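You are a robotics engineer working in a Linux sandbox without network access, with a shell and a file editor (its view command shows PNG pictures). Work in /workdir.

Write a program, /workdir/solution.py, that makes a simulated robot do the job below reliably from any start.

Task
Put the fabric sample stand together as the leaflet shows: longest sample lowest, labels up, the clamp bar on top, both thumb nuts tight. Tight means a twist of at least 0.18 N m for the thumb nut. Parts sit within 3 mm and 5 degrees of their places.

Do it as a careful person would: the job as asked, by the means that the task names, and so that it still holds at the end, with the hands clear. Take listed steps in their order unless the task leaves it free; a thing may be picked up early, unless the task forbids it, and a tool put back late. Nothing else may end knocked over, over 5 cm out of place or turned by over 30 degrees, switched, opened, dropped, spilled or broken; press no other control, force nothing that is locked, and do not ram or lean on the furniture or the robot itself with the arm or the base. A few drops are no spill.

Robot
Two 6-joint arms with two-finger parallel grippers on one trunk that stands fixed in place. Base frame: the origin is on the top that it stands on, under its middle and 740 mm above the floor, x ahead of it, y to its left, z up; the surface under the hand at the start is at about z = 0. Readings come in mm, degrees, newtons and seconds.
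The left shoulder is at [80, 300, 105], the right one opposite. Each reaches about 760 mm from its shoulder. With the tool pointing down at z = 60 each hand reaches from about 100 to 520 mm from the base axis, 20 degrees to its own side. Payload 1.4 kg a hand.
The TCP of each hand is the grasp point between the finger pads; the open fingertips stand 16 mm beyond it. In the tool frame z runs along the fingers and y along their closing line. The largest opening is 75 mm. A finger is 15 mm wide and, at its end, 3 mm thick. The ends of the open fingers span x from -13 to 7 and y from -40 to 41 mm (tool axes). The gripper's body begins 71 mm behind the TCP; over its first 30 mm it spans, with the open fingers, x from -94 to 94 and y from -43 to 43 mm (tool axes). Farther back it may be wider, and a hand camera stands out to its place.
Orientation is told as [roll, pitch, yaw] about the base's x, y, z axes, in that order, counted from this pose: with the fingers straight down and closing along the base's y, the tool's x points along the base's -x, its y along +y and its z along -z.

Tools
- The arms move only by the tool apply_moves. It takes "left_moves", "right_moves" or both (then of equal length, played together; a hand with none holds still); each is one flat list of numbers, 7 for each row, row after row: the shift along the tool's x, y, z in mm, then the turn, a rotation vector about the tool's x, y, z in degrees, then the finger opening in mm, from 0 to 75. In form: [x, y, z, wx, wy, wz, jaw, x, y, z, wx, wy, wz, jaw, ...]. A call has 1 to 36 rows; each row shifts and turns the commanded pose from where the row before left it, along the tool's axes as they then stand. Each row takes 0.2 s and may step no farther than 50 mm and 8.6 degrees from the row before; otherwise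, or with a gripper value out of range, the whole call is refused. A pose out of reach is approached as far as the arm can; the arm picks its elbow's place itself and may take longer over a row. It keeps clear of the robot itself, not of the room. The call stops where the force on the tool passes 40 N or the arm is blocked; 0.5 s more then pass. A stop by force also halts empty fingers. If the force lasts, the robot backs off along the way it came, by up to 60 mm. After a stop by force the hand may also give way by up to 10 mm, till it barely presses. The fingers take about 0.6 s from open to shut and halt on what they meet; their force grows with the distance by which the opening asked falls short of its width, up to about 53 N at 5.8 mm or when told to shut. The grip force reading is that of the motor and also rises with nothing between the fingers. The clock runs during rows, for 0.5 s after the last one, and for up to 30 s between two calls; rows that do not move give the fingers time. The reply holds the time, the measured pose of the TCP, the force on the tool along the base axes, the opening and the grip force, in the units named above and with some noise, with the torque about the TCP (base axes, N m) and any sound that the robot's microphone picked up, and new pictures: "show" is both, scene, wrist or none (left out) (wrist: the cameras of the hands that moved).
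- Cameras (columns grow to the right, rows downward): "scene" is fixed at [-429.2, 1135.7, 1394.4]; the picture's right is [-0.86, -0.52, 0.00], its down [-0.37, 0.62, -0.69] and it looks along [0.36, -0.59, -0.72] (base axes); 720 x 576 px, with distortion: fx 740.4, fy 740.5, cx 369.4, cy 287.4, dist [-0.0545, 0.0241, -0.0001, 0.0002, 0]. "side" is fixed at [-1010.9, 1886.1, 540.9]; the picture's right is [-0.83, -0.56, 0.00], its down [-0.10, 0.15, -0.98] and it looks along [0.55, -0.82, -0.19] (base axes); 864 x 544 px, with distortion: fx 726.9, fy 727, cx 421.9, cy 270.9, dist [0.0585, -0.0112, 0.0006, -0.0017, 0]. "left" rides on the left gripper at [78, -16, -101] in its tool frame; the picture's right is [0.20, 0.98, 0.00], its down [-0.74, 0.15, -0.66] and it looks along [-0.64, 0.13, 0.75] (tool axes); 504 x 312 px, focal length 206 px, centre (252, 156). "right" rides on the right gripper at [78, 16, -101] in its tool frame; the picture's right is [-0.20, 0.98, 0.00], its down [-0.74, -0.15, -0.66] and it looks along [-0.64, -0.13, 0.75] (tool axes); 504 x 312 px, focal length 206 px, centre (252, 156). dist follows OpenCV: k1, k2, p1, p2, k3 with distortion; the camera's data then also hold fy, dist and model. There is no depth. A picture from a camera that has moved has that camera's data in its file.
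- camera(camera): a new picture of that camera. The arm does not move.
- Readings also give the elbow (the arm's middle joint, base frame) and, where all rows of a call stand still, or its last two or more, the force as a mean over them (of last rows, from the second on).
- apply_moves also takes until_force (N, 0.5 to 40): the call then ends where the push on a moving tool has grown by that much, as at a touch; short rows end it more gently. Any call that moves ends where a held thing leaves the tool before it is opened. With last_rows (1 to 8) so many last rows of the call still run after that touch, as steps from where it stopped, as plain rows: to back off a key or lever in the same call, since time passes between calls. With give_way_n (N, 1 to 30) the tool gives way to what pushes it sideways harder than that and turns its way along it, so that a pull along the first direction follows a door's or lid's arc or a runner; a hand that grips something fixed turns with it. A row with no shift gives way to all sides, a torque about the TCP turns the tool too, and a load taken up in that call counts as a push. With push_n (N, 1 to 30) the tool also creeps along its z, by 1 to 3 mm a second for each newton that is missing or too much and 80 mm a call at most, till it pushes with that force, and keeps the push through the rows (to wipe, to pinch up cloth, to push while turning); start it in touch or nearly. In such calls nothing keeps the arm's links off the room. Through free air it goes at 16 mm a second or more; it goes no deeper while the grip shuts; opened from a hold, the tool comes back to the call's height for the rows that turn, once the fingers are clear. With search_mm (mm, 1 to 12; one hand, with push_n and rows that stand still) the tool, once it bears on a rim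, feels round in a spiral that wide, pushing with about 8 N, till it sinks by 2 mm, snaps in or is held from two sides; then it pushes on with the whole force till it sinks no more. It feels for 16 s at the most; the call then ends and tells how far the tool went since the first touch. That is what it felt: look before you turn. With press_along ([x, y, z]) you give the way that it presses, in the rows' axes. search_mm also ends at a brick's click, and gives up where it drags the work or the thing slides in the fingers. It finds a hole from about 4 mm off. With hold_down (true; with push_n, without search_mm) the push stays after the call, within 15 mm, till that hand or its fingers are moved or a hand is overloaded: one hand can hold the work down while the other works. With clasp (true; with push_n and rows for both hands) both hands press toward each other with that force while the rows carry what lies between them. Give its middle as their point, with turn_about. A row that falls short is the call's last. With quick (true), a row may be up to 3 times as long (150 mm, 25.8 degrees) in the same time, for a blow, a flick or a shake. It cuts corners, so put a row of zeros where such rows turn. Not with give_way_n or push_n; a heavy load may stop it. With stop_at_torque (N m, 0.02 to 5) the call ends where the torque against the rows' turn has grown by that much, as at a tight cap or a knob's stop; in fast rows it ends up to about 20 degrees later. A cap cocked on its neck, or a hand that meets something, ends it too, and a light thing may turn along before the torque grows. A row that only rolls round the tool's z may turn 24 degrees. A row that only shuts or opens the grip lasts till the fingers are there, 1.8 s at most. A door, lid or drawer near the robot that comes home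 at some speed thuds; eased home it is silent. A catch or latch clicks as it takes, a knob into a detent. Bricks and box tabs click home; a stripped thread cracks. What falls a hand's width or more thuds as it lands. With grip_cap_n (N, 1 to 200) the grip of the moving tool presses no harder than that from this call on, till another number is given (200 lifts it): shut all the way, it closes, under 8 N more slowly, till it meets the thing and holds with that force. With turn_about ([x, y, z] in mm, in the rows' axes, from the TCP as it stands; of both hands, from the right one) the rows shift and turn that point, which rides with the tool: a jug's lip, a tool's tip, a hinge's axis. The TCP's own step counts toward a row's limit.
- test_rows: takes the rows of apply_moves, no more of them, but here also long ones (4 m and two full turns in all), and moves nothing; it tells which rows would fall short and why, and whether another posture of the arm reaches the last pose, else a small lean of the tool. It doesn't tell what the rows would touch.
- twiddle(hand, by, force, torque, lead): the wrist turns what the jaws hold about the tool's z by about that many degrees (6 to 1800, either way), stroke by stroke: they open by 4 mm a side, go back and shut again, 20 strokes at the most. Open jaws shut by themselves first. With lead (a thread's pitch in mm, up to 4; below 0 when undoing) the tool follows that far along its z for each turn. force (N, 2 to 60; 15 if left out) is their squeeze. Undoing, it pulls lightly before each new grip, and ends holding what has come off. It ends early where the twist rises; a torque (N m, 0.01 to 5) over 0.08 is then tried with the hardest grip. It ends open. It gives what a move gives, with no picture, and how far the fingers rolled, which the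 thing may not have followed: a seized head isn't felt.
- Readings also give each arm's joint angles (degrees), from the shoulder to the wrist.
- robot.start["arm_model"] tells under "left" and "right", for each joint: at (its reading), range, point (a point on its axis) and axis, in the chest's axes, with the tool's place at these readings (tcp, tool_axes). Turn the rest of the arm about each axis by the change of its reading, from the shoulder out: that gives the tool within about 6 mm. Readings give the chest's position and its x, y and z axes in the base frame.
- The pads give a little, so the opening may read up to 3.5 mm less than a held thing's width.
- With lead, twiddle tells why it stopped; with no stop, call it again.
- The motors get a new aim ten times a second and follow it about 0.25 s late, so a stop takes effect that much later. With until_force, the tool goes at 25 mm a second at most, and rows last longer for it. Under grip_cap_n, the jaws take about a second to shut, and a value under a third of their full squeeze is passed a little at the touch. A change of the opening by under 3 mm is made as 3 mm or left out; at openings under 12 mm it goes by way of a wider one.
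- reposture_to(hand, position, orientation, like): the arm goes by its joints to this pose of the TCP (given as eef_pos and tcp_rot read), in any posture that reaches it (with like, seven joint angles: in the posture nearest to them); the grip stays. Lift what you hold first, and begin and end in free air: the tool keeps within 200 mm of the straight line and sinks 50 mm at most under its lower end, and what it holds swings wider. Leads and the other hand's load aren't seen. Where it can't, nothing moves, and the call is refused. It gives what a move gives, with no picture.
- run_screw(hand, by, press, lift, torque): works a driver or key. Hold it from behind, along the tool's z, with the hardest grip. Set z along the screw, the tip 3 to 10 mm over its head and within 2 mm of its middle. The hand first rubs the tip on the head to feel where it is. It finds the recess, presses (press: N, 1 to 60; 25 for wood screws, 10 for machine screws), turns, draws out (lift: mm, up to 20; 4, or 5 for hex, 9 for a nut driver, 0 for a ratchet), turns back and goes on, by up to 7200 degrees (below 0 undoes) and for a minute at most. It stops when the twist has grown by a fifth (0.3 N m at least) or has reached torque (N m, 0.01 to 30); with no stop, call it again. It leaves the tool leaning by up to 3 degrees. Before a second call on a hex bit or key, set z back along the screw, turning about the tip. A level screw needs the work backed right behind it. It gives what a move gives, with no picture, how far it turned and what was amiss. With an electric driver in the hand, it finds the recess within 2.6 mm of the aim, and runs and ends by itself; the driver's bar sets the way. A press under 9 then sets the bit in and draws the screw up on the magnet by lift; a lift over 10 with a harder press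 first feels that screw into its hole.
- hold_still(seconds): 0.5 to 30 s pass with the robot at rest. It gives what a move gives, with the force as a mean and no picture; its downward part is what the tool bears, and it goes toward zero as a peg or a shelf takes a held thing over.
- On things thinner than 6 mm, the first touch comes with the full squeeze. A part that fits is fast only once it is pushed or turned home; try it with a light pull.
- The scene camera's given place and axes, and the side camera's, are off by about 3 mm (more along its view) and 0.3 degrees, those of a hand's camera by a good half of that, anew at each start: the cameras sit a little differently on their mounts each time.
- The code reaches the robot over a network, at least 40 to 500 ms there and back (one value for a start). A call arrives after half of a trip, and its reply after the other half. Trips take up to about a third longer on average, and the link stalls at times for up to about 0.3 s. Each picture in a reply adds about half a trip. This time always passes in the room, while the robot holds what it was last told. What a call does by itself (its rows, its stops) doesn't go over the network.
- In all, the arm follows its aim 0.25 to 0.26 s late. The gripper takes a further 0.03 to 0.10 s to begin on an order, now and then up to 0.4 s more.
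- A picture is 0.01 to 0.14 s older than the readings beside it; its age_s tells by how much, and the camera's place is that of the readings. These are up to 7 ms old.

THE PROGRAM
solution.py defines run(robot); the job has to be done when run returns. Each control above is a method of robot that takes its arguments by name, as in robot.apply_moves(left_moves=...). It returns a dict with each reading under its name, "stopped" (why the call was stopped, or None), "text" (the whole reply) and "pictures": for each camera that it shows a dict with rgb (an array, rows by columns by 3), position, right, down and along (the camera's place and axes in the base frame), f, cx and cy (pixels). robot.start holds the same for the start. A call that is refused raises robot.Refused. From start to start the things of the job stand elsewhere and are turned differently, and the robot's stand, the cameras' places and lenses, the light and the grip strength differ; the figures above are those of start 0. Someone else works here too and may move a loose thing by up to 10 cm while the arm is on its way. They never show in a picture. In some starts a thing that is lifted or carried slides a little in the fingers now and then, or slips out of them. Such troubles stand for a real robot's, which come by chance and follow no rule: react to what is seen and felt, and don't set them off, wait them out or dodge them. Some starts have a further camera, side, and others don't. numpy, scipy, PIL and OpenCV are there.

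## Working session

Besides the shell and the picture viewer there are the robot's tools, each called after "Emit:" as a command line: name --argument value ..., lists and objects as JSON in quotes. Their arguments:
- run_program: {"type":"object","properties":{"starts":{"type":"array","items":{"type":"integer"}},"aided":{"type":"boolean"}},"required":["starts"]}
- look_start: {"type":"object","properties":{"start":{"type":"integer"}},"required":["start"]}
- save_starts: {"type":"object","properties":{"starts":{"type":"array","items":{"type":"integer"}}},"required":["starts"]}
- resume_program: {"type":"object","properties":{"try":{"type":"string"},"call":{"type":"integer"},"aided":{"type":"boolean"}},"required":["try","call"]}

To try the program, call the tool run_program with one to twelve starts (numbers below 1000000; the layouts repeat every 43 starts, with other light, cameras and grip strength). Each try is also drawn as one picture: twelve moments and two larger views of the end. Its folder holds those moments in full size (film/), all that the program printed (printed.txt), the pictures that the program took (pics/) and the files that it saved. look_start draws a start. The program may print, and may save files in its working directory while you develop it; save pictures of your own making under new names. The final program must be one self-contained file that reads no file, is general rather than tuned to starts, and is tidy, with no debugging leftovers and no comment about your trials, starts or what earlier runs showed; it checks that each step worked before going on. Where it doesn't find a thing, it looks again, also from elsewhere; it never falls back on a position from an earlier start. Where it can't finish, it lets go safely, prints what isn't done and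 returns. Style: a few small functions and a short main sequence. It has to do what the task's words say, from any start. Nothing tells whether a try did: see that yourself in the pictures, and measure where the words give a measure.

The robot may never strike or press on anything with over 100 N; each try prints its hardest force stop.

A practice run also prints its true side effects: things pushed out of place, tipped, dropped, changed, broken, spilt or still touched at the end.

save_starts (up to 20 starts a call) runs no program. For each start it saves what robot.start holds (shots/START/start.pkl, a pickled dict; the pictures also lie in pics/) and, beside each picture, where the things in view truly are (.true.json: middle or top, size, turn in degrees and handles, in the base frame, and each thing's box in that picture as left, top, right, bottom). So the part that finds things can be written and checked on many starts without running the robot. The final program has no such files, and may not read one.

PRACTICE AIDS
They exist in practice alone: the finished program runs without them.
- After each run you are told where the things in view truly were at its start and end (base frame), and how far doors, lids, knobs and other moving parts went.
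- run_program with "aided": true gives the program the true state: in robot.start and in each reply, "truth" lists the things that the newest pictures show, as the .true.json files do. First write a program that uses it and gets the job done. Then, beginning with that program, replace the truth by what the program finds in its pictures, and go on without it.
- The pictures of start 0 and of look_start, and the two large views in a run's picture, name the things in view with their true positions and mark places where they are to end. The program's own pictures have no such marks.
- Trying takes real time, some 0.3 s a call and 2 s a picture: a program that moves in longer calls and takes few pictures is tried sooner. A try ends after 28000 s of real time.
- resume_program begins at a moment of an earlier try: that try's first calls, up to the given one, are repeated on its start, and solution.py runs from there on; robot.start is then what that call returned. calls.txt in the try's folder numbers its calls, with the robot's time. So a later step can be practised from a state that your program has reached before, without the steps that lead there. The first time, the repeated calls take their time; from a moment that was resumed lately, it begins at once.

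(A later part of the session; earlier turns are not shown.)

Emit:
run_program --starts '[540,541,542,543,544,546,547,548,549,550,551,552]'

```text
start 540: the program ran to its end; ended at 1510 s after 764 calls; force stops 0; side effects: none; picture: runs/039_start540/film.png
truly, at the start (base frame, mm): fabric sample middle [276.0, -319.0, 4.0], turned -86.0 degrees; fabric sample middle [367.0, 52.0, 4.0], turned 74.0 degrees; fabric sample middle [370.0, 334.0, 4.0], turned 82.0 degrees; fabric sample middle [421.0, -191.0, 4.0], turned -95.0 degrees; fabric sample middle [444.0, 158.0, 4.0], turned -94.0 degrees; fabric sample middle [389.0, -437.0, 4.0], turned -61.0 degrees; fabric sample middle [169.0, -464.0, 4.0], turned -26.0 degrees; clamp bar middle [159.0, -180.0, 5.0], turned 91.0 degrees; thumb nut middle [250.0, 158.0, 9.0], turned 159.0 degrees; thumb nut middle [531.0, 8.0, 9.0], turned 37.0 degrees; sample stand foot middle [365.0, -80.0, 49.0], turned -90.0 degrees; sample stand leaflet middle [679.0, -80.0, 133.0], turned -90.0 degrees; model tree middle [340.0, 720.0, 32.0], turned -90.0 degrees; model trunk middle [475.0, 720.0, 16.0], turned -90.0 degrees
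truly, at the end (base frame, mm): fabric sample middle [360.0, -80.0, 24.0], turned -90.0 degrees; fabric sample middle [371.0, -80.0, 32.0], turned -90.0 degrees; fabric sample middle [381.0, -80.0, 40.0], turned -90.0 degrees; fabric sample middle [393.0, -81.0, 48.0], turned -90.0 degrees; fabric sample middle [403.0, -80.0, 56.0], turned -89.0 degrees; fabric sample middle [414.0, -81.0, 64.0], turned -90.0 degrees; fabric sample middle [424.0, -80.0, 72.0], turned -90.0 degrees; clamp bar middle [435.0, -80.0, 81.0], turned 91.0 degrees; thumb nut middle [464.0, -80.0, 94.0], turned 78.0 degrees; thumb nut middle [406.0, -80.0, 94.0], turned -63.0 degrees; model armchair middle [255.0, 720.0, 26.0], turned -90.0 degrees; model tree middle [340.0, 720.0, 32.0], turned -90.0 degrees; model trunk middle [475.0, 720.0, 16.0], turned -90.0 degrees; model coffee table middle [255.0, 855.0, 20.0], turned -90.0 degrees; sample stand foot middle [364.0, -80.0, 49.0], turned -90.0 degrees
The stand is put together and both thumb nuts are tight.

start 541: the program ran to its end; ended at 1359 s after 743 calls; force stops 0; side effects: none; picture: runs/039_start541/film.png
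truly, at the start (base frame, mm): fabric sample middle [352.0, -249.0, 4.0], turned -90.0 degrees; fabric sample middle [348.0, 119.0, 4.0], turned -96.0 degrees; fabric sample middle [336.0, 394.0, 4.0], turned -40.0 degrees; fabric sample middle [441.0, -164.0, 4.0], turned -90.0 degrees; fabric sample middle [460.0, 204.0, 4.0], turned -92.0 degrees; fabric sample middle [461.0, -447.0, 4.0], turned -146.0 degrees; fabric sample middle [214.0, -374.0, 4.0], turned -7.0 degrees; clamp bar middle [216.0, -169.0, 5.0], turned -91.0 degrees; thumb nut middle [163.0, 24.0, 9.0], turned 170.0 degrees; thumb nut middle [187.0, 134.0, 9.0], turned -150.0 degrees; sample stand foot middle [365.0, -30.0, 49.0], turned -90.0 degrees; sample stand leaflet middle [672.0, -116.0, 133.0], turned -95.0 degrees
truly, at the end (base frame, mm): fabric sample middle [360.0, -29.0, 24.0], turned -90.0 degrees; fabric sample middle [371.0, -31.0, 32.0], turned -89.0 degrees; fabric sample middle [382.0, -30.0, 40.0], turned -90.0 degrees; fabric sample middle [391.0, -29.0, 48.0], turned -90.0 degrees; fabric sample middle [403.0, -29.0, 56.0], turned -90.0 degrees; fabric sample middle [412.0, -30.0, 64.0], turned -89.0 degrees; fabric sample middle [423.0, -29.0, 72.0], turned -89.0 degrees; clamp bar middle [433.0, -30.0, 81.0], turned -90.0 degrees; thumb nut middle [463.0, -30.0, 94.0], turned 85.0 degrees; thumb nut middle [405.0, -30.0, 94.0], turned 124.0 degrees; model armchair middle [255.0, 770.0, 26.0], turned -90.0 degrees; model tree middle [340.0, 770.0, 32.0], turned -90.0 degrees; model side table middle [340.0, 855.0, 23.0], turned -90.0 degrees; model trunk middle [475.0, 770.0, 16.0], turned -90.0 degrees
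the right arm was stopped
The stand is put together and both thumb nuts are tight.

start 542: the program ran to its end; ended at 1231 s after 631 calls; force stops 0; side effects: none; picture: runs/039_start542/film.png
truly, at the start (base frame, mm): fabric sample middle [383.0, -424.0, 4.0], turned -93.0 degrees; fabric sample middle [336.0, -79.0, 4.0], turned -95.0 degrees; fabric sample middle [366.0, 240.0, 4.0], turned 160.0 degrees; fabric sample middle [379.0, -326.0, 4.0], turned -104.0 degrees; fabric sample middle [300.0, 68.0, 4.0], turned -104.0 degrees; fabric sample middle [477.0, -534.0, 4.0], turned -73.0 degrees; fabric sample middle [124.0, -472.0, 4.0], turned -94.0 degrees; clamp bar middle [175.0, -312.0, 5.0], turned -50.0 degrees; thumb nut middle [138.0, -138.0, 9.0], turned 5.0 degrees; thumb nut middle [544.0, -88.0, 9.0], turned 156.0 degrees; sample stand foot middle [365.0, -180.0, 49.0], turned -90.0 degrees; sample stand leaflet middle [682.0, -146.0, 133.0], turned -89.0 degrees; model trunk middle [475.0, 620.0, 16.0], turned -90.0 degrees; model armchair middle [255.0, 620.0, 26.0], turned -90.0 degrees
truly, at the end (base frame, mm): fabric sample middle [360.0, -177.0, 24.0], turned -89.0 degrees; fabric sample middle [370.0, -177.0, 32.0], turned -89.0 degrees; fabric sample middle [381.0, -177.0, 40.0], turned -89.0 degrees; fabric sample middle [391.0, -177.0, 48.0], turned -89.0 degrees; fabric sample middle [402.0, -178.0, 56.0], turned -89.0 degrees; fabric sample middle [412.0, -178.0, 64.0], turned -89.0 degrees; fabric sample middle [423.0, -177.0, 72.0], turned -90.0 degrees; clamp bar middle [435.0, -177.0, 81.0], turned -88.0 degrees; thumb nut middle [405.0, -177.0, 94.0], turned -66.0 degrees; thumb nut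 middle [463.0, -177.0, 94.0], turned 105.0 degrees; model armchair middle [255.0, 620.0, 26.0], turned -90.0 degrees; sample stand foot middle [363.0, -178.0, 49.0], turned -89.0 degrees
The stand is put together and both thumb nuts are tight.

start 543: the program ran to its end; ended at 1274 s after 700 calls; force stops 0; side effects: none; picture: runs/039_start543/film.png
truly, at the start (base frame, mm): fabric sample middle [577.0, -498.0, 4.0], turned 125.0 degrees; fabric sample middle [403.0, 76.0, 4.0], turned -93.0 degrees; fabric sample middle [414.0, 299.0, 4.0], turned 43.0 degrees; fabric sample middle [436.0, -206.0, 4.0], turned -106.0 degrees; fabric sample middle [421.0, 156.0, 4.0], turned -89.0 degrees; fabric sample middle [366.0, -431.0, 4.0], turned 97.0 degrees; fabric sample middle [466.0, -326.0, 4.0], turned 65.0 degrees; clamp bar middle [230.0, -205.0, 5.0], turned -126.0 degrees; thumb nut middle [284.0, 163.0, 9.0], turned -179.0 degrees; thumb nut middle [223.0, 46.0, 9.0], turned -59.0 degrees; sample stand foot middle [365.0, -80.0, 49.0], turned -90.0 degrees; sample stand leaflet middle [661.0, -34.0, 133.0], turned -89.0 degrees; model trunk middle [475.0, 720.0, 16.0], turned -90.0 degrees
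truly, at the end (base frame, mm): fabric sample middle [359.0, -78.0, 24.0], turned -90.0 degrees; fabric sample middle [370.0, -79.0, 32.0], turned -89.0 degrees; fabric sample middle [381.0, -79.0, 40.0], turned -89.0 degrees; fabric sample middle [391.0, -79.0, 48.0], turned -89.0 degrees; fabric sample middle [402.0, -79.0, 56.0], turned -90.0 degrees; fabric sample middle [412.0, -79.0, 64.0], turned -88.0 degrees; fabric sample middle [422.0, -79.0, 71.0], turned -88.0 degrees; clamp bar middle [433.0, -78.0, 80.0], turned -88.0 degrees; thumb nut middle [405.0, -78.0, 94.0], turned 50.0 degrees; thumb nut middle [463.0, -78.0, 94.0], turned 167.0 degrees; model trunk middle [475.0, 720.0, 16.0], turned -90.0 degrees; sample stand foot middle [363.0, -79.0, 49.0], turned -90.0 degrees
the right arm was stopped
The stand is put together and both thumb nuts are tight.

start 544: the program ran to its end; ended at 1353 s after 666 calls; force stops 0; side effects: none; picture: runs/039_start544/film.png
truly, at the start (base frame, mm): fabric sample middle [190.0, -445.0, 4.0], turned 93.0 degrees; fabric sample middle [384.0, -33.0, 4.0], turned -92.0 degrees; fabric sample middle [422.0, 110.0, 4.0], turned -95.0 degrees; fabric sample middle [447.0, -278.0, 4.0], turned -85.0 degrees; fabric sample middle [174.0, 127.0, 4.0], turned 153.0 degrees; fabric sample middle [454.0, -516.0, 4.0], turned -47.0 degrees; fabric sample middle [263.0, -587.0, 4.0], turned 81.0 degrees; clamp bar middle [199.0, -285.0, 5.0], turned -98.0 degrees; thumb nut middle [267.0, 114.0, 9.0], turned -77.0 degrees; thumb nut middle [539.0, -61.0, 9.0], turned -11.0 degrees; sample stand foot middle [365.0, -180.0, 49.0], turned -90.0 degrees; sample stand leaflet middle [679.0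, -186.0, 133.0], turned -92.0 degrees; model tree middle [340.0, 620.0, 32.0], turned -90.0 degrees; model trunk middle [475.0, 620.0, 16.0], turned -90.0 degrees; model armchair middle [255.0, 620.0, 26.0], turned -90.0 degrees; model side table middle [340.0, 705.0, 23.0], turned -90.0 degrees
truly, at the end (base frame, mm): fabric sample middle [361.0, -178.0, 24.0], turned -90.0 degrees; fabric sample middle [371.0, -179.0, 32.0], turned -90.0 degrees; fabric sample middle [382.0, -179.0, 40.0], turned -90.0 degrees; fabric sample middle [392.0, -179.0, 48.0], turned -90.0 degrees; fabric sample middle [403.0, -178.0, 56.0], turned -90.0 degrees; fabric sample middle [413.0, -178.0, 64.0], turned -90.0 degrees; fabric sample middle [424.0, -179.0, 72.0], turned -90.0 degrees; clamp bar middle [436.0, -178.0, 81.0], turned -89.0 degrees; thumb nut middle [464.0, -179.0, 94.0], turned -167.0 degrees; thumb nut middle [406.0, -179.0, 94.0], turned -73.0 degrees; model armchair middle [255.0, 620.0, 26.0], turned -90.0 degrees; model tree middle [340.0, 620.0, 32.0], turned -90.0 degrees; model side table middle [340.0, 705.0, 23.0], turned -90.0 degrees; model trunk middle [475.0, 620.0, 16.0], turned -90.0 degrees; sample stand foot middle [364.0, -179.0, 49.0], turned -90.0 degrees; model lamp stand middle [410.0, 775.0, 49.0], turned -90.0 degrees
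the red sample isn't where it was
The stand is put together and both thumb nuts are tight.

start 546: the program ran to its end; ended at 1375 s after 757 calls; force stops 0; side effects: none; picture: runs/039_start546/film.png
truly, at the start (base frame, mm): fabric sample middle [394.0, -452.0, 4.0], turned 2.0 degrees; fabric sample middle [306.0, 54.0, 4.0], turned -97.0 degrees; fabric sample middle [443.0, 335.0, 4.0], turned 80.0 degrees; fabric sample middle [413.0, -222.0, 4.0], turned -67.0 degrees; fabric sample middle [400.0, 203.0, 4.0], turned -92.0 degrees; fabric sample middle [495.0, -465.0, 4.0], turned -157.0 degrees; fabric sample middle [202.0, -468.0, 4.0], turned 51.0 degrees; clamp bar middle [206.0, -258.0, 5.0], turned 107.0 degrees; thumb nut middle [247.0, 137.0, 9.0], turned -106.0 degrees; thumb nut middle [579.0, 200.0, 9.0], turned -79.0 degrees; sample stand foot middle [365.0, -80.0, 49.0], turned -90.0 degrees; sample stand leaflet middle [677.0, -161.0, 133.0], turned -90.0 degrees; model tree middle [340.0, 720.0, 32.0], turned -90.0 degrees; model trunk middle [475.0, 720.0, 16.0], turned -90.0 degrees
truly, at the end (base frame, mm): fabric sample middle [361.0, -80.0, 24.0], turned -90.0 degrees; fabric sample middle [371.0, -81.0, 32.0], turned -89.0 degrees; fabric sample middle [382.0, -80.0, 40.0], turned -90.0 degrees; fabric sample middle [393.0, -80.0, 48.0], turned -89.0 degrees; fabric sample middle [404.0, -80.0, 56.0], turned -89.0 degrees; fabric sample middle [414.0, -80.0, 64.0], turned -89.0 degrees; fabric sample middle [424.0, -79.0, 72.0], turned -89.0 degrees; clamp bar middle [436.0, -79.0, 81.0], turned 91.0 degrees; thumb nut middle [464.0, -79.0, 94.0], turned 177.0 degrees; thumb nut middle [406.0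, -80.0, 94.0], turned -169.0 degrees; model armchair middle [255.0, 720.0, 26.0], turned -90.0 degrees; model tree middle [340.0, 720.0, 32.0], turned -90.0 degrees; model side table middle [340.0, 805.0, 23.0], turned -90.0 degrees; model coffee table middle [255.0, 855.0, 20.0], turned -90.0 degrees; model trunk middle [475.0, 720.0, 16.0], turned -90.0 degrees; sample stand foot middle [364.0, -80.0, 49.0], turned -90.0 degrees
the green sample isn't where it was
the beige sample isn't where it was
The stand is put together and both thumb nuts are tight.

start 547: the program ran to its end; ended at 1935 s after 866 calls; force stops 0; side effects: none; picture: runs/039_start547/film.png
truly, at the start (base frame, mm): fabric sample middle [423.0, -301.0, 4.0], turned 92.0 degrees; fabric sample middle [372.0, 45.0, 4.0], turned -77.0 degrees; fabric sample middle [415.0, 279.0, 4.0], turned -63.0 degrees; fabric sample middle [396.0, -199.0, 4.0], turned -77.0 degrees; fabric sample middle [450.0, 162.0, 4.0], turned -92.0 degrees; fabric sample middle [433.0, -452.0, 4.0], turned -124.0 degrees; fabric sample middle [248.0, -450.0, 4.0], turned 15.0 degrees; clamp bar middle [158.0, -204.0, 5.0], turned 29.0 degrees; thumb nut middle [282.0, 140.0, 9.0], turned 40.0 degrees; thumb nut middle [530.0, 40.0, 9.0], turned 50.0 degrees; sample stand foot middle [365.0, -80.0, 49.0], turned -90.0 degrees; sample stand leaflet middle [679.0, -80.0, 133.0], turned -90.0 degrees
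truly, at the end (base frame, mm): fabric sample middle [360.0, -79.0, 24.0], turned -90.0 degrees; fabric sample middle [371.0, -80.0, 32.0], turned -89.0 degrees; fabric sample middle [383.0, -80.0, 40.0], turned -89.0 degrees; fabric sample middle [392.0, -80.0, 48.0], turned -89.0 degrees; fabric sample middle [404.0, -80.0, 56.0], turned -89.0 degrees; fabric sample middle [413.0, -80.0, 64.0], turned -89.0 degrees; fabric sample middle [423.0, -79.0, 72.0], turned -89.0 degrees; clamp bar middle [434.0, -80.0, 81.0], turned -89.0 degrees; thumb nut middle [464.0, -79.0, 94.0], turned -37.0 degrees; thumb nut middle [406.0, -80.0, 94.0], turned -22.0 degrees; model armchair middle [255.0, 720.0, 26.0], turned -90.0 degrees; sample stand foot middle [364.0, -80.0, 49.0], turned -90.0 degrees
the right arm was stopped
the beige sample has been moved
The stand is put together and both thumb nuts are tight.

start 548: the program ran to its end; ended at 1160 s after 648 calls; force stops 0; side effects: none; picture: runs/039_start548/film.png
truly, at the start (base frame, mm): fabric sample middle [419.0, -291.0, 4.0], turned -95.0 degrees; fabric sample middle [437.0, 96.0, 4.0], turned 98.0 degrees; fabric sample middle [458.0, 302.0, 4.0], turned 105.0 degrees; fabric sample middle [401.0, -177.0, 4.0], turned -93.0 degrees; fabric sample middle [387.0, 196.0, 4.0], turned -80.0 degrees; fabric sample middle [550.0, -438.0, 4.0], turned 32.0 degrees; fabric sample middle [377.0, -437.0, 4.0], turned -46.0 degrees; clamp bar middle [169.0, -127.0, 5.0], turned 81.0 degrees; thumb nut middle [218.0, 119.0, 9.0], turned -54.0 degrees; thumb nut middle [532.0, -120.0, 9.0], turned 88.0 degrees; sample stand foot middle [365.0, -30.0, 49.0], turned -90.0 degrees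; sample stand leaflet middle [681.0, -38.0, 133.0], turned -92.0 degrees
truly, at the end (base frame, mm): fabric sample middle [361.0, -29.0, 24.0], turned -90.0 degrees; fabric sample middle [371.0, -29.0, 32.0], turned -90.0 degrees; fabric sample middle [382.0, -30.0, 40.0], turned -89.0 degrees; fabric sample middle [392.0, -29.0, 48.0], turned -89.0 degrees; fabric sample middle [404.0, -30.0, 56.0], turned -89.0 degrees; fabric sample middle [413.0, -30.0, 64.0], turned -89.0 degrees; fabric sample middle [424.0, -30.0, 72.0], turned -89.0 degrees; clamp bar middle [436.0, -29.0, 81.0], turned 91.0 degrees; thumb nut middle [406.0, -30.0, 94.0], turned -145.0 degrees; thumb nut middle [464.0, -29.0, 94.0], turned 55.0 degrees; model armchair middle [255.0, 770.0, 26.0], turned -90.0 degrees; model tree middle [340.0, 770.0, 32.0], turned -90.0 degrees; model trunk middle [475.0, 770.0, 16.0], turned -90.0 degrees
The stand is put together and both thumb nuts are tight.

start 549: the program ran to its end; ended at 1272 s after 690 calls; force stops 0; side effects: none; picture: runs/039_start549/film.png
truly, at the start (base frame, mm): fabric sample middle [351.0, -312.0, 4.0], turned 84.0 degrees; fabric sample middle [351.0, 69.0, 4.0], turned -94.0 degrees; fabric sample middle [375.0, 237.0, 4.0], turned -91.0 degrees; fabric sample middle [354.0, -172.0, 4.0], turned -91.0 degrees; fabric sample middle [453.0, 163.0, 4.0], turned -89.0 degrees; fabric sample middle [456.0, -493.0, 4.0], turned 144.0 degrees; fabric sample middle [174.0, -444.0, 4.0], turned 5.0 degrees; clamp bar middle [147.0, -50.0, 5.0], turned -14.0 degrees; thumb nut middle [258.0, 170.0, 9.0], turned 96.0 degrees; thumb nut middle [543.0, -34.0, 9.0], turned -77.0 degrees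; sample stand foot middle [365.0, -80.0, 49.0], turned -90.0 degrees; sample stand leaflet middle [679.0, -80.0, 133.0], turned -90.0 degrees; model tree middle [340.0, 720.0, 32.0], turned -90.0 degrees; model trunk middle [475.0, 720.0, 16.0], turned -90.0 degrees
truly, at the end (base frame, mm): fabric sample middle [360.0, -79.0, 24.0], turned -89.0 degrees; fabric sample middle [371.0, -79.0, 32.0], turned -89.0 degrees; fabric sample middle [382.0, -80.0, 40.0], turned -89.0 degrees; fabric sample middle [392.0, -79.0, 48.0], turned -90.0 degrees; fabric sample middle [403.0, -79.0, 56.0], turned -89.0 degrees; fabric sample middle [413.0, -79.0, 64.0], turned -89.0 degrees; fabric sample middle [424.0, -79.0, 72.0], turned -90.0 degrees; clamp bar middle [435.0, -79.0, 81.0], turned -89.0 degrees; thumb nut middle [406.0, -79.0, 94.0], turned -1.0 degrees; thumb nut middle [464.0, -78.0, 94.0], turned 177.0 degrees; model armchair middle [255.0, 720.0, 26.0], turned -90.0 degrees; model tree middle [340.0, 720.0, 32.0], turned -90.0 degrees; model side table middle [340.0, 805.0, 23.0], turned -90.0 degrees; model trunk middle [475.0, 720.0, 16.0], turned -90.0 degrees; model coffee table middle [255.0, 855.0, 20.0], turned -90.0 degrees; sample stand foot middle [364.0, -79.0, 49.0], turned -90.0 degrees
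The stand is put together and both thumb nuts are tight.

start 550: the program ran to its end; ended at 1545 s after 768 calls; force stops 0; side effects: none; picture: runs/039_start550/film.png
truly, at the start (base frame, mm): fabric sample middle [543.0, -311.0, 4.0], turned -45.0 degrees; fabric sample middle [214.0, -127.0, 4.0], turned 138.0 degrees; fabric sample middle [141.0, 204.0, 4.0], turned 143.0 degrees; fabric sample middle [513.0, -209.0, 4.0], turned -50.0 degrees; fabric sample middle [221.0, 53.0, 4.0], turned -73.0 degrees; fabric sample middle [805.0, -216.0, 4.0], turned 179.0 degrees; fabric sample middle [296.0, -477.0, 4.0], turned 45.0 degrees; clamp bar middle [661.0, -429.0, 5.0], turned 172.0 degrees; thumb nut middle [95.0, -51.0, 9.0], turned 113.0 degrees; thumb nut middle [329.0, 16.0, 9.0], turned 79.0 degrees; sample stand leaflet middle [586.0, 71.0, 133.0], turned -42.0 degrees; sample stand foot middle [385.0, -152.0, 49.0], turned -45.0 degrees
truly, at the end (base frame, mm): fabric sample middle [384.0, -153.0, 24.0], turned -44.0 degrees; fabric sample middle [390.0, -145.0, 32.0], turned -44.0 degrees; fabric sample middle [398.0, -137.0, 40.0], turned -44.0 degrees; fabric sample middle [405.0, -130.0, 48.0], turned -44.0 degrees; fabric sample middle [413.0, -122.0, 56.0], turned -44.0 degrees; fabric sample middle [420.0, -115.0, 64.0], turned -44.0 degrees; fabric sample middle [427.0, -108.0, 72.0], turned -44.0 degrees; clamp bar middle [435.0, -99.0, 81.0], turned -43.0 degrees; thumb nut middle [456.0, -79.0, 94.0], turned -62.0 degrees; thumb nut middle [415.0, -120.0, 94.0], turned -2.0 degrees; sample stand foot middle [385.0, -150.0, 49.0], turned -45.0 degrees; model trunk middle [-103.0, 491.0, 16.0],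 turned -45.0 degrees; sample stand leaflet middle [586.0, 71.0, 133.0], turned -42.0 degrees
the navy sample isn't where it was
the beige sample isn't where it was
the beige sample has been moved
the clamp bar has been moved
the fingers didn't close on the first thumb nut as they should
The stand is put together and both thumb nuts are tight.

start 551: the program ran to its end; ended at 1072 s after 607 calls; force stops 0; side effects: none; picture: runs/039_start551/film.png
truly, at the start (base frame, mm): fabric sample middle [296.0, -136.0, 4.0], turned -98.0 degrees; fabric sample middle [324.0, 260.0, 4.0], turned -74.0 degrees; fabric sample middle [330.0, 562.0, 4.0], turned -45.0 degrees; fabric sample middle [396.0, -20.0, 4.0], turned -87.0 degrees; fabric sample middle [280.0, 395.0, 4.0], turned -97.0 degrees; fabric sample middle [576.0, -252.0, 4.0], turned -43.0 degrees; fabric sample middle [299.0, -304.0, 4.0], turned -157.0 degrees; clamp bar middle [198.0, -15.0, 5.0], turned -49.0 degrees; thumb nut middle [127.0, 112.0, 9.0], turned -142.0 degrees; thumb nut middle [476.0, 308.0, 9.0], turned 5.0 degrees; sample stand foot middle [315.0, 120.0, 49.0], turned -90.0 degrees; sample stand leaflet middle [607.0, 124.0, 133.0], turned -91.0 degrees
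truly, at the end (base frame, mm): fabric sample middle [314.0, 121.0, 24.0], turned -89.0 degrees; fabric sample middle [324.0, 121.0, 32.0], turned -89.0 degrees; fabric sample middle [335.0, 121.0, 40.0], turned -89.0 degrees; fabric sample middle [344.0, 121.0, 48.0], turned -89.0 degrees; fabric sample middle [356.0, 122.0, 56.0], turned -89.0 degrees; fabric sample middle [366.0, 121.0, 64.0], turned -89.0 degrees; fabric sample middle [376.0, 122.0, 72.0], turned -90.0 degrees; clamp bar middle [388.0, 121.0, 81.0], turned 91.0 degrees; thumb nut middle [416.0, 122.0, 94.0], turned -115.0 degrees; thumb nut middle [358.0, 121.0, 94.0], turned -82.0 degrees; sample stand foot middle [316.0, 121.0, 49.0], turned -89.0 degrees
The stand is put together and both thumb nuts are tight.

start 552: the program ran to its end; ended at 1180 s after 648 calls; force stops 0; side effects: none; picture: runs/039_start552/film.png
truly, at the start (base frame, mm): fabric sample middle [379.0, -212.0, 4.0], turned -93.0 degrees; fabric sample middle [427.0, 135.0, 4.0], turned -89.0 degrees; fabric sample middle [223.0, 224.0, 4.0], turned 6.0 degrees; fabric sample middle [436.0, -132.0, 4.0], turned -87.0 degrees; fabric sample middle [391.0, 385.0, 4.0], turned -161.0 degrees; fabric sample middle [567.0, -326.0, 4.0], turned -85.0 degrees; fabric sample middle [356.0, -406.0, 4.0], turned 145.0 degrees; clamp bar middle [186.0, -151.0, 5.0], turned -156.0 degrees; thumb nut middle [438.0, 200.0, 9.0], turned 7.0 degrees; thumb nut middle [476.0, -68.0, 9.0], turned -177.0 degrees; sample stand foot middle [365.0, 20.0, 49.0], turned -90.0 degrees; sample stand leaflet middle [680.0, 28.0, 133.0], turned -92.0 degrees
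truly, at the end (base frame, mm): fabric sample middle [361.0, 20.0, 24.0], turned -90.0 degrees; fabric sample middle [372.0, 19.0, 32.0], turned -90.0 degrees; fabric sample middle [382.0, 19.0, 40.0], turned -90.0 degrees; fabric sample middle [393.0, 19.0, 48.0], turned -90.0 degrees; fabric sample middle [403.0, 20.0, 56.0], turned -90.0 degrees; fabric sample middle [413.0, 20.0, 64.0], turned -90.0 degrees; fabric sample middle [425.0, 20.0, 72.0], turned -90.0 degrees; clamp bar middle [436.0, 20.0, 81.0], turned -89.0 degrees; thumb nut middle [406.0, 20.0, 94.0], turned -74.0 degrees; thumb nut middle [464.0, 19.0, 94.0], turned 157.0 degrees; model armchair middle [255.0, 820.0, 26.0], turned -90.0 degrees; model tree middle [340.0, 820.0, 32.0], turned -90.0 degrees
The stand is put together and both thumb nuts are tight.
```

```bash
cd /workdir; ls runs/039_start541 | head; for s in 541 543 547; do echo == $s; grep -n -i "stop\|reach\|meet" runs/039_start$s/calls.txt | cut -c1-400 | head -5; done; head -5 runs/039_start541/calls.txt | cut -c1-300
```

```text
calls.txt
film
film.png
pics
printed.txt
solution.py
== 541
== 543
== 547
1 0.1 s camera
2 6.1 s reposture_to
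3 7.9 s apply_moves
4 8.7 s reposture_to
5 10.5 s apply_moves
```

View /workdir/runs/039_start547/film.png

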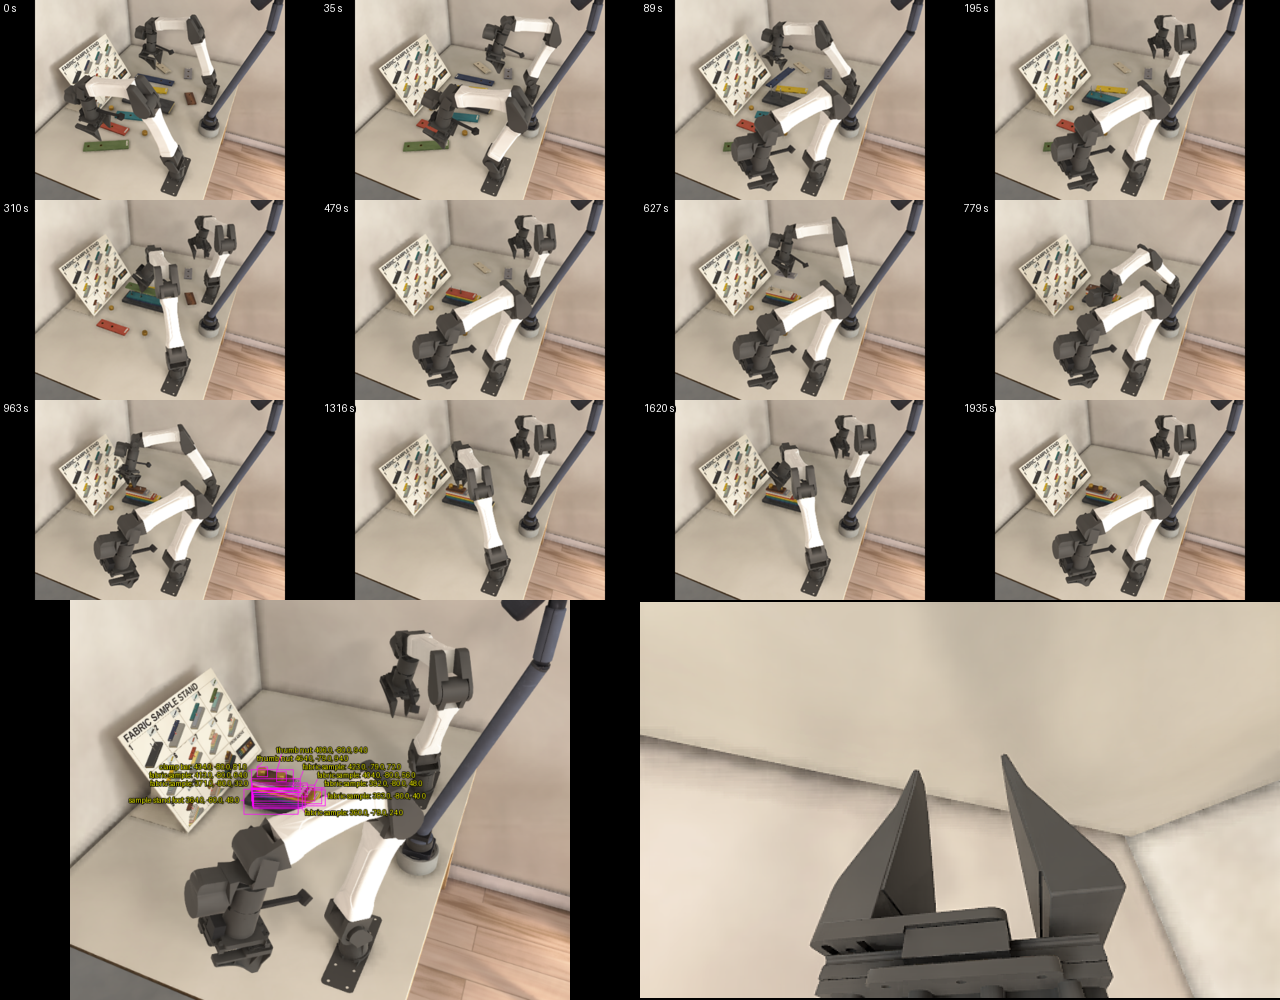

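```bash
cd /workdir; cat lib.py; for f in fallset fall steepview eyeset flipview drops; do echo "#### $f"; cat t/$f.py; done; cat t/ed.py
```

```text
import glob,pickle,json,os,time
for _f in sorted(glob.glob('/workdir/src/[a-y]_*.py')): exec(compile(open(_f).read(),_f,'exec'))
np.set_printoptions(precision=2,suppress=True,linewidth=170)
def truth(s):
    T={}
    for f in sorted(glob.glob(f'/workdir/shots/{s%43}/pics/*.true.json')):
        for th in json.load(open(f))['things']: T[(th['name'],tuple(th['centre']))]=th
    return list(T.values())
def true_frames(world,things):
    out={};nuts=[p for p in world.parts if p.kind=='nut']
    for t in things:
        if t['name']=='thumb nut': p=nuts.pop(0)
        elif t['name'] in('fabric sample','clamp bar','sample stand foot'): p=[p for p in world.parts if p.size[0]==t['size'][1]][0]
        else: continue
        out[p]=planar(*t['centre'][:2],t['yaw']+90)
    return out
def draw(view,items,k=2,mask=False):
    im=cv2.resize(view.picture['rgb'],None,fx=k,fy=k,interpolation=cv2.INTER_CUBIC)
    if mask:
        cs,_=cv2.findContours(cv2.resize(np.uint8(view.free>9e3),None,fx=k,fy=k),cv2.RETR_LIST,cv2.CHAIN_APPROX_NONE);cv2.drawContours(im,cs,-1,(255,0,255))
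    for p,F in items:
        P=p.outline()[0]+[0,0,p.size[2]]
        if p.kind=='foot': P=np.r_[P,POSTS]
        elif p.kind!='nut': P=np.r_[P,p.holes]
        else: P=np.r_[P,p.outline()[0]]
        uv,z=view.project(apply(F,P))
        for u in uv[z>20]:
            if abs(u).max()<3000: cv2.circle(im,tuple(np.int32((u*k+(k-1)/2)*16)),int(14),(0,255,0),-1,cv2.LINE_AA,4)
    return im
def sheet(ims,cols,name='/workdir/v/m.png'):
    H=max(i.shape[0] for i in ims);W=max(i.shape[1] for i in ims)
    ims=[cv2.copyMakeBorder(i,0,H-i.shape[0],0,W-i.shape[1],0) for i in ims]
    while len(ims)%cols: ims.append(ims[0]*0)
    cv2.imwrite(name,np.vstack([np.hstack(ims[i:i+cols]) for i in range(0,len(ims),cols)])[...,::-1])
def true_world(s):
    w=World(pickle.load(open(f'/workdir/shots/{s}/start.pkl','rb')));T=truth(s)
    for p,F in true_frames(w,T).items(): w.place(p,F,spread=1.0)
    l=[t for t in T if 'leaflet' in t['name']]
    w.leaflet=planar(*l[0]['centre'][:2],l[0]['yaw']+90)@pose((-93,0,0)) if l else planar(664,-192,-3)@pose((-93,0,0))
    w.bench=w.frame(w.foot);w.parked={s:parking(w,s) for s in BASES}
    return w
SURVEYS=sorted(glob.glob('/workdir/runs/024_start*'))
def replay(d,w=None):
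    """yields (world, name, picture, opening, slack) for each picture of a logged run, keeping world.postures"""
    L=pickle.load(open(d+'/log.pkl','rb'))
    width={s:75. for s in BASES}
    for e in L:
        r=e['reply']
        for s in BASES:
            if s+'_eef_pos' in r: w.postures[s]=inverse(s,read_pose(r,s));width[s]=r[s+'_width']
        if e['name']=='start': yield 'scene',r['pictures']['scene'],0,0
        if e['name']=='camera':
            n=e['kw']['camera'];yield n,r['pictures'][n],width.get(n,0),e.get('slack',0)
def world_for(d,true=True):
    s=int(d.split('start')[-1]);w=World(pickle.load(open(d+'/log.pkl','rb'))[0]['reply']);tw=true_world(s%43)
    if true:
        for p,q in zip(w.parts,tw.parts): w.place(p,tw.frame(q),spread=1.0)
        w.bench,w.leaflet=tw.bench,tw.leaflet
    return w,tw
def dump_world(w): return dict(world={k:v for k,v in vars(w).items() if k not in('parts','foot')},parts=[dict(vars(p)) for p in w.parts])
def load_world(d):
    w=World(pickle.load(open('/workdir/shots/0/start.pkl','rb')));vars(w).update(d['world'])
    for p,v in zip(w.parts,d['parts']): vars(p).update({k:x for k,x in v.items() if k not in('size','colour')})
    return w
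def dump_view(w,v,f,**extra):
    pic={**v.picture,'rgb':cv2.imencode('.png',v.picture['rgb'])[1]}
    pickle.dump(dict(dump_world(w),view={**{k:x for k,x in vars(v).items() if k not in('image','picture','free')},'picture':pic,'free':cv2.imencode('.png',np.uint16(np.clip(v.free,0,1e4)))[1]},extra=extra),open(f,'wb'))
def load_view(f):
    d=pickle.load(open(f,'rb'));w=load_world(d);x=d['view'];x['picture']['rgb']=cv2.imdecode(x['picture']['rgb'],-1);x['free']=cv2.imdecode(x['free'],-1);x['free']=np.float32(x['free'])*(1e4 if x['free'].dtype==np.uint8 else 1)
    v=View(x['name'],x['picture']);vars(v).update(x);return w,v,d['extra']
#### fallset
import sys;sys.path.insert(0,'/workdir')
from lib import *
import re
out=[]
for d in sorted(glob.glob('/workdir/runs/03[1-9]_start*')):
    if not os.path.exists(d+'/log.pkl'): continue
    txt=open(d+'/dbg.txt').read()
    if 'DROP' not in txt and 'left the tool' not in txt: continue
    L={e.get('n'):e for e in pickle.load(open(d+'/log.pkl','rb'))};cnt={}
    for f in sorted(glob.glob(d+'/o0*.pkl')):
        n=int(f[-8:-4]);x=pickle.load(open(f,'rb'))
        for i,p in enumerate(x['parts']):
            if p.get('fallen') and p['kind']!='nut' and p['where']!='hand':
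                T=[t for t in L[n]['reply'].get('truth',[]) if t['size'][1]==p['size'][0]]
                if not T: continue
                t=T[0];key=(i,tuple(t['centre']));cnt[key]=cnt.get(key,0)+1
                if cnt[key]<=8: out.append((f,i,t['centre'],t['yaw'],t['tilt'],x['view']['name'],p['where']))
pickle.dump(out,open('/workdir/t/fallset.pkl','wb'))
from collections import Counter
for k,v in Counter((o[0][14:26],o[1],tuple(o[2]),o[3],o[4]) for o in out).items():
    if k[4]>2 or k[2][2]>6: print(k,v)
print(len(out),len({(o[0][14:26],o[1],tuple(o[2])) for o in out}))
#### fall
import sys;sys.path.insert(0,'/workdir')
from lib import *
import lib
S=pickle.load(open('/workdir/t/fallset.pkl','rb'));half=int(sys.argv[1]);old=len(sys.argv)>2
if old:
    src=open('/workdir/src_bak_1600/g_find.py').read();exec(src[src.index('def find('):src.index('def locate(')])
cnt={};res=[]
for j,(f,i,c,yaw,tilt,cam,where) in enumerate(S):
    key=(f[14:26],i,tuple(c));cnt[key]=cnt.get(key,0)+1
    if cnt[key]>5 or j%2!=half or tilt>150: continue
    if tilt<3 and c[2]<6 and cnt[key]>2: continue
    w,v,_=load_view(f);p=w.parts[i];hide_robot(w,v);t0=time.time()
    F=find(w,v,p,[(o.size,w.frame(o)) for o in w.on('stand')]);dt=time.time()-t0
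    if F is None: print(f[14:26],f[-8:-4],i,cam[0],c,tilt,'None %.1fs'%dt);continue
    m=p.middle(F);px=norm(np.diff(v.project(np.array([m,c],float))[0],axis=0))*v.project(m)[1]/v.picture['f']
    e=wrap(heading(F[:3,0])-yaw-90);tl=np.degrees(np.arccos(F[2,2]))
    print(f[14:26],f[-8:-4],i,cam[0],c,tilt,'lat %.0f 3d %.0f yaw %.0f tilt %.0f'%(px,norm(m-c),e,tl),np.round(support(v,p,F,[]),2),'%.1fs'%dt,'BAD' if px>9 or abs(e)>12 else '')
#### steepview
import sys;sys.path.insert(0,'/workdir')
from lib import *
S=pickle.load(open('/workdir/t/fallset.pkl','rb'));ims=[];seen={}
for f,i,c,yaw,tilt,cam,where in S:
    if not 40<tilt<100: continue
    k=(f[14:26],i);kind=cam=='scene'
    if seen.setdefault((k,kind),0)>=(1 if kind else 2): continue
    w,v,_=load_view(f);uv,z=v.project(np.array(c,float))
    if not v.shows(np.array([c],float))[0]: continue
    seen[k,kind]+=1;r=int(v.picture['f']*150/z)
    im=cv2.getRectSubPix(v.picture['rgb'],(2*r,int(1.5*r)),tuple(map(float,uv)));im=cv2.resize(im,(320,240),interpolation=cv2.INTER_CUBIC)
    cv2.putText(im,f'{f[23:26]} {f[-8:-4]} t{tilt}',(3,14),0,0.5,(255,0,0),1);ims.append(im)
sheet(ims[:30],5);print(len(ims))
#### eyeset
import sys;sys.path.insert(0,'/workdir')
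from lib import *
import re
# patches round the holes of samples in the approach views (the two looks before each "over" line)
out=[];steps=np.arange(-14,14.1,0.5);flat=np.stack(np.meshgrid(steps,steps,[0]),-1)[:,:,0]
for d in sorted(sum((glob.glob(f'runs/{a}_start*') for a in sys.argv[2:]),[])):
    obs=[];name=None
    for l in open(d+'/dbg.txt'):
        if 'PLAN' in l: name=l.split()[3];obs=[]
        if '  obs' in l and 'scene' not in l: obs.append(int(l[1:l.index(']')]))
        if '  over' in l and name not in('first','second','clamp'):
            m=re.findall(r', (\d+)\)\]',l);tilt=int(m[0]) if m else -1
            for k,n in enumerate(obs[-2:]):
                f=f'{d}/o{n:04d}.pkl'
                if not os.path.exists(f): continue
                w,v,_=load_view(f);p=[p for p in w.parts if p.name.startswith(name)][0];hide_robot(w,v)
                if p.where!='table': continue
                ok=w.confirm(v,[p]) or locate(w,v,p,[]);F=w.frame(p)
                H=[]
                if ok:
                  for exp,got in match_holes(v,p,F,w.blockers(p)):
                    P=got+flat@F[:3,:3].T;H.append(dict(patch=v.sample(v.project(P)[0]),ray=(v.camera[:3,3]-got)@F[:3,:3]))
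                out.append(dict(run=d[5:],n=n,k=k,name=name,tilt=tilt,holes=H))
pickle.dump(out,open(f't/eyes{sys.argv[1]}.pkl','wb'));print(len(out))
#### flipview
import sys;sys.path.insert(0,'/workdir')
from lib import *
ims=[]
def crop(f,c,R=90):
    w,v,_=load_view(f);uv,z=v.project(np.array(c,float));r=int(v.picture['f']*R/z)
    im=cv2.resize(cv2.getRectSubPix(v.picture['rgb'],(2*r,int(1.5*r)),tuple(map(float,uv))),(400,300),interpolation=cv2.INTER_CUBIC)
    cv2.putText(im,f'{f[-13:-10]} {f[-8:-4]}',(3,14),0,0.5,(255,0,0),1);ims.append(im)
S=pickle.load(open('/workdir/t/fallset.pkl','rb'))
for f,i,c,yaw,tilt,cam,where in S:
    if tilt>140 and '361' not in f[14:26]: crop(f,c,90 if i==8 else 150)
sheet(ims[:12],4)
#### drops
import re,glob,sys,numpy as np
obs=0;num=lambda s:[float(x) for x in re.findall(r'-?\d+\.?\d*',s)]
for d in sorted(glob.glob(f'/workdir/runs/{sys.argv[1]}_start*')):
    for l in open(d+'/dbg.txt'):
        if 'LEAFLET' in l: foot=num(l.split('foot')[1]);a=np.radians(foot[3]);rel=lambda p:np.round([(p[0]-foot[0])*np.cos(a)+(p[1]-foot[1])*np.sin(a),-(p[0]-foot[0])*np.sin(a)+(p[1]-foot[1])*np.cos(a),p[2]]).astype(int).tolist()
        if 'PLAN' in l and 'None' not in l: src=num(l.split('[')[2].split(']')[0]);act=re.search(r"\('(\w+)', '(\w+)'",l).groups();obs=0
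        if ' held' in l and 'HELD' not in l and obs==0: obs=1
        elif 'obs' in l and obs: obs+=1
        if 'DROP' in l: p=num(l.split('[')[2]);nm=l.split()[2];o=obs;n=l.split()[0]
        if 'fell' in l and nm not in('first','second'):
            T=eval(l.split('fell')[1])
            print(d[-3:],n,nm,act,'from',rel(src),'drop',rel(p),'after look' if o>1 else '','->',T and (rel(T[0][0]),T[0][2]))
def sub(f,a,b):
    f=name(f);s=open(f).read();assert s.count(a)==1,(f,a,s.count(a));open(f,'w').write(s.replace(a,b))
def between(f,a,b,new):
    f=name(f);s=open(f).read();i=s.index(a);j=s.index(b,i) if b else len(s);open(f,'w').write(s[:i]+new+s[j:])
def name(f):
    import glob
    return f if '/' in f else glob.glob(f'/workdir/src/{f}_*.py')[0]
```

```bash
cd /workdir; ls runs | awk -F_ '{print $1}' | uniq -c | tail -20; df -h /workdir | tail -1
```

```text
      1 020
      1 021
      1 022
      1 023
     12 024
      4 025
      2 026
      8 027
      1 028
     12 029
      1 030
     12 031
      6 032
     12 033
     12 034
     12 035
     12 036
      1 037
     12 038
     12 039
/dev/vda        252G   14G   69G  17% /
```

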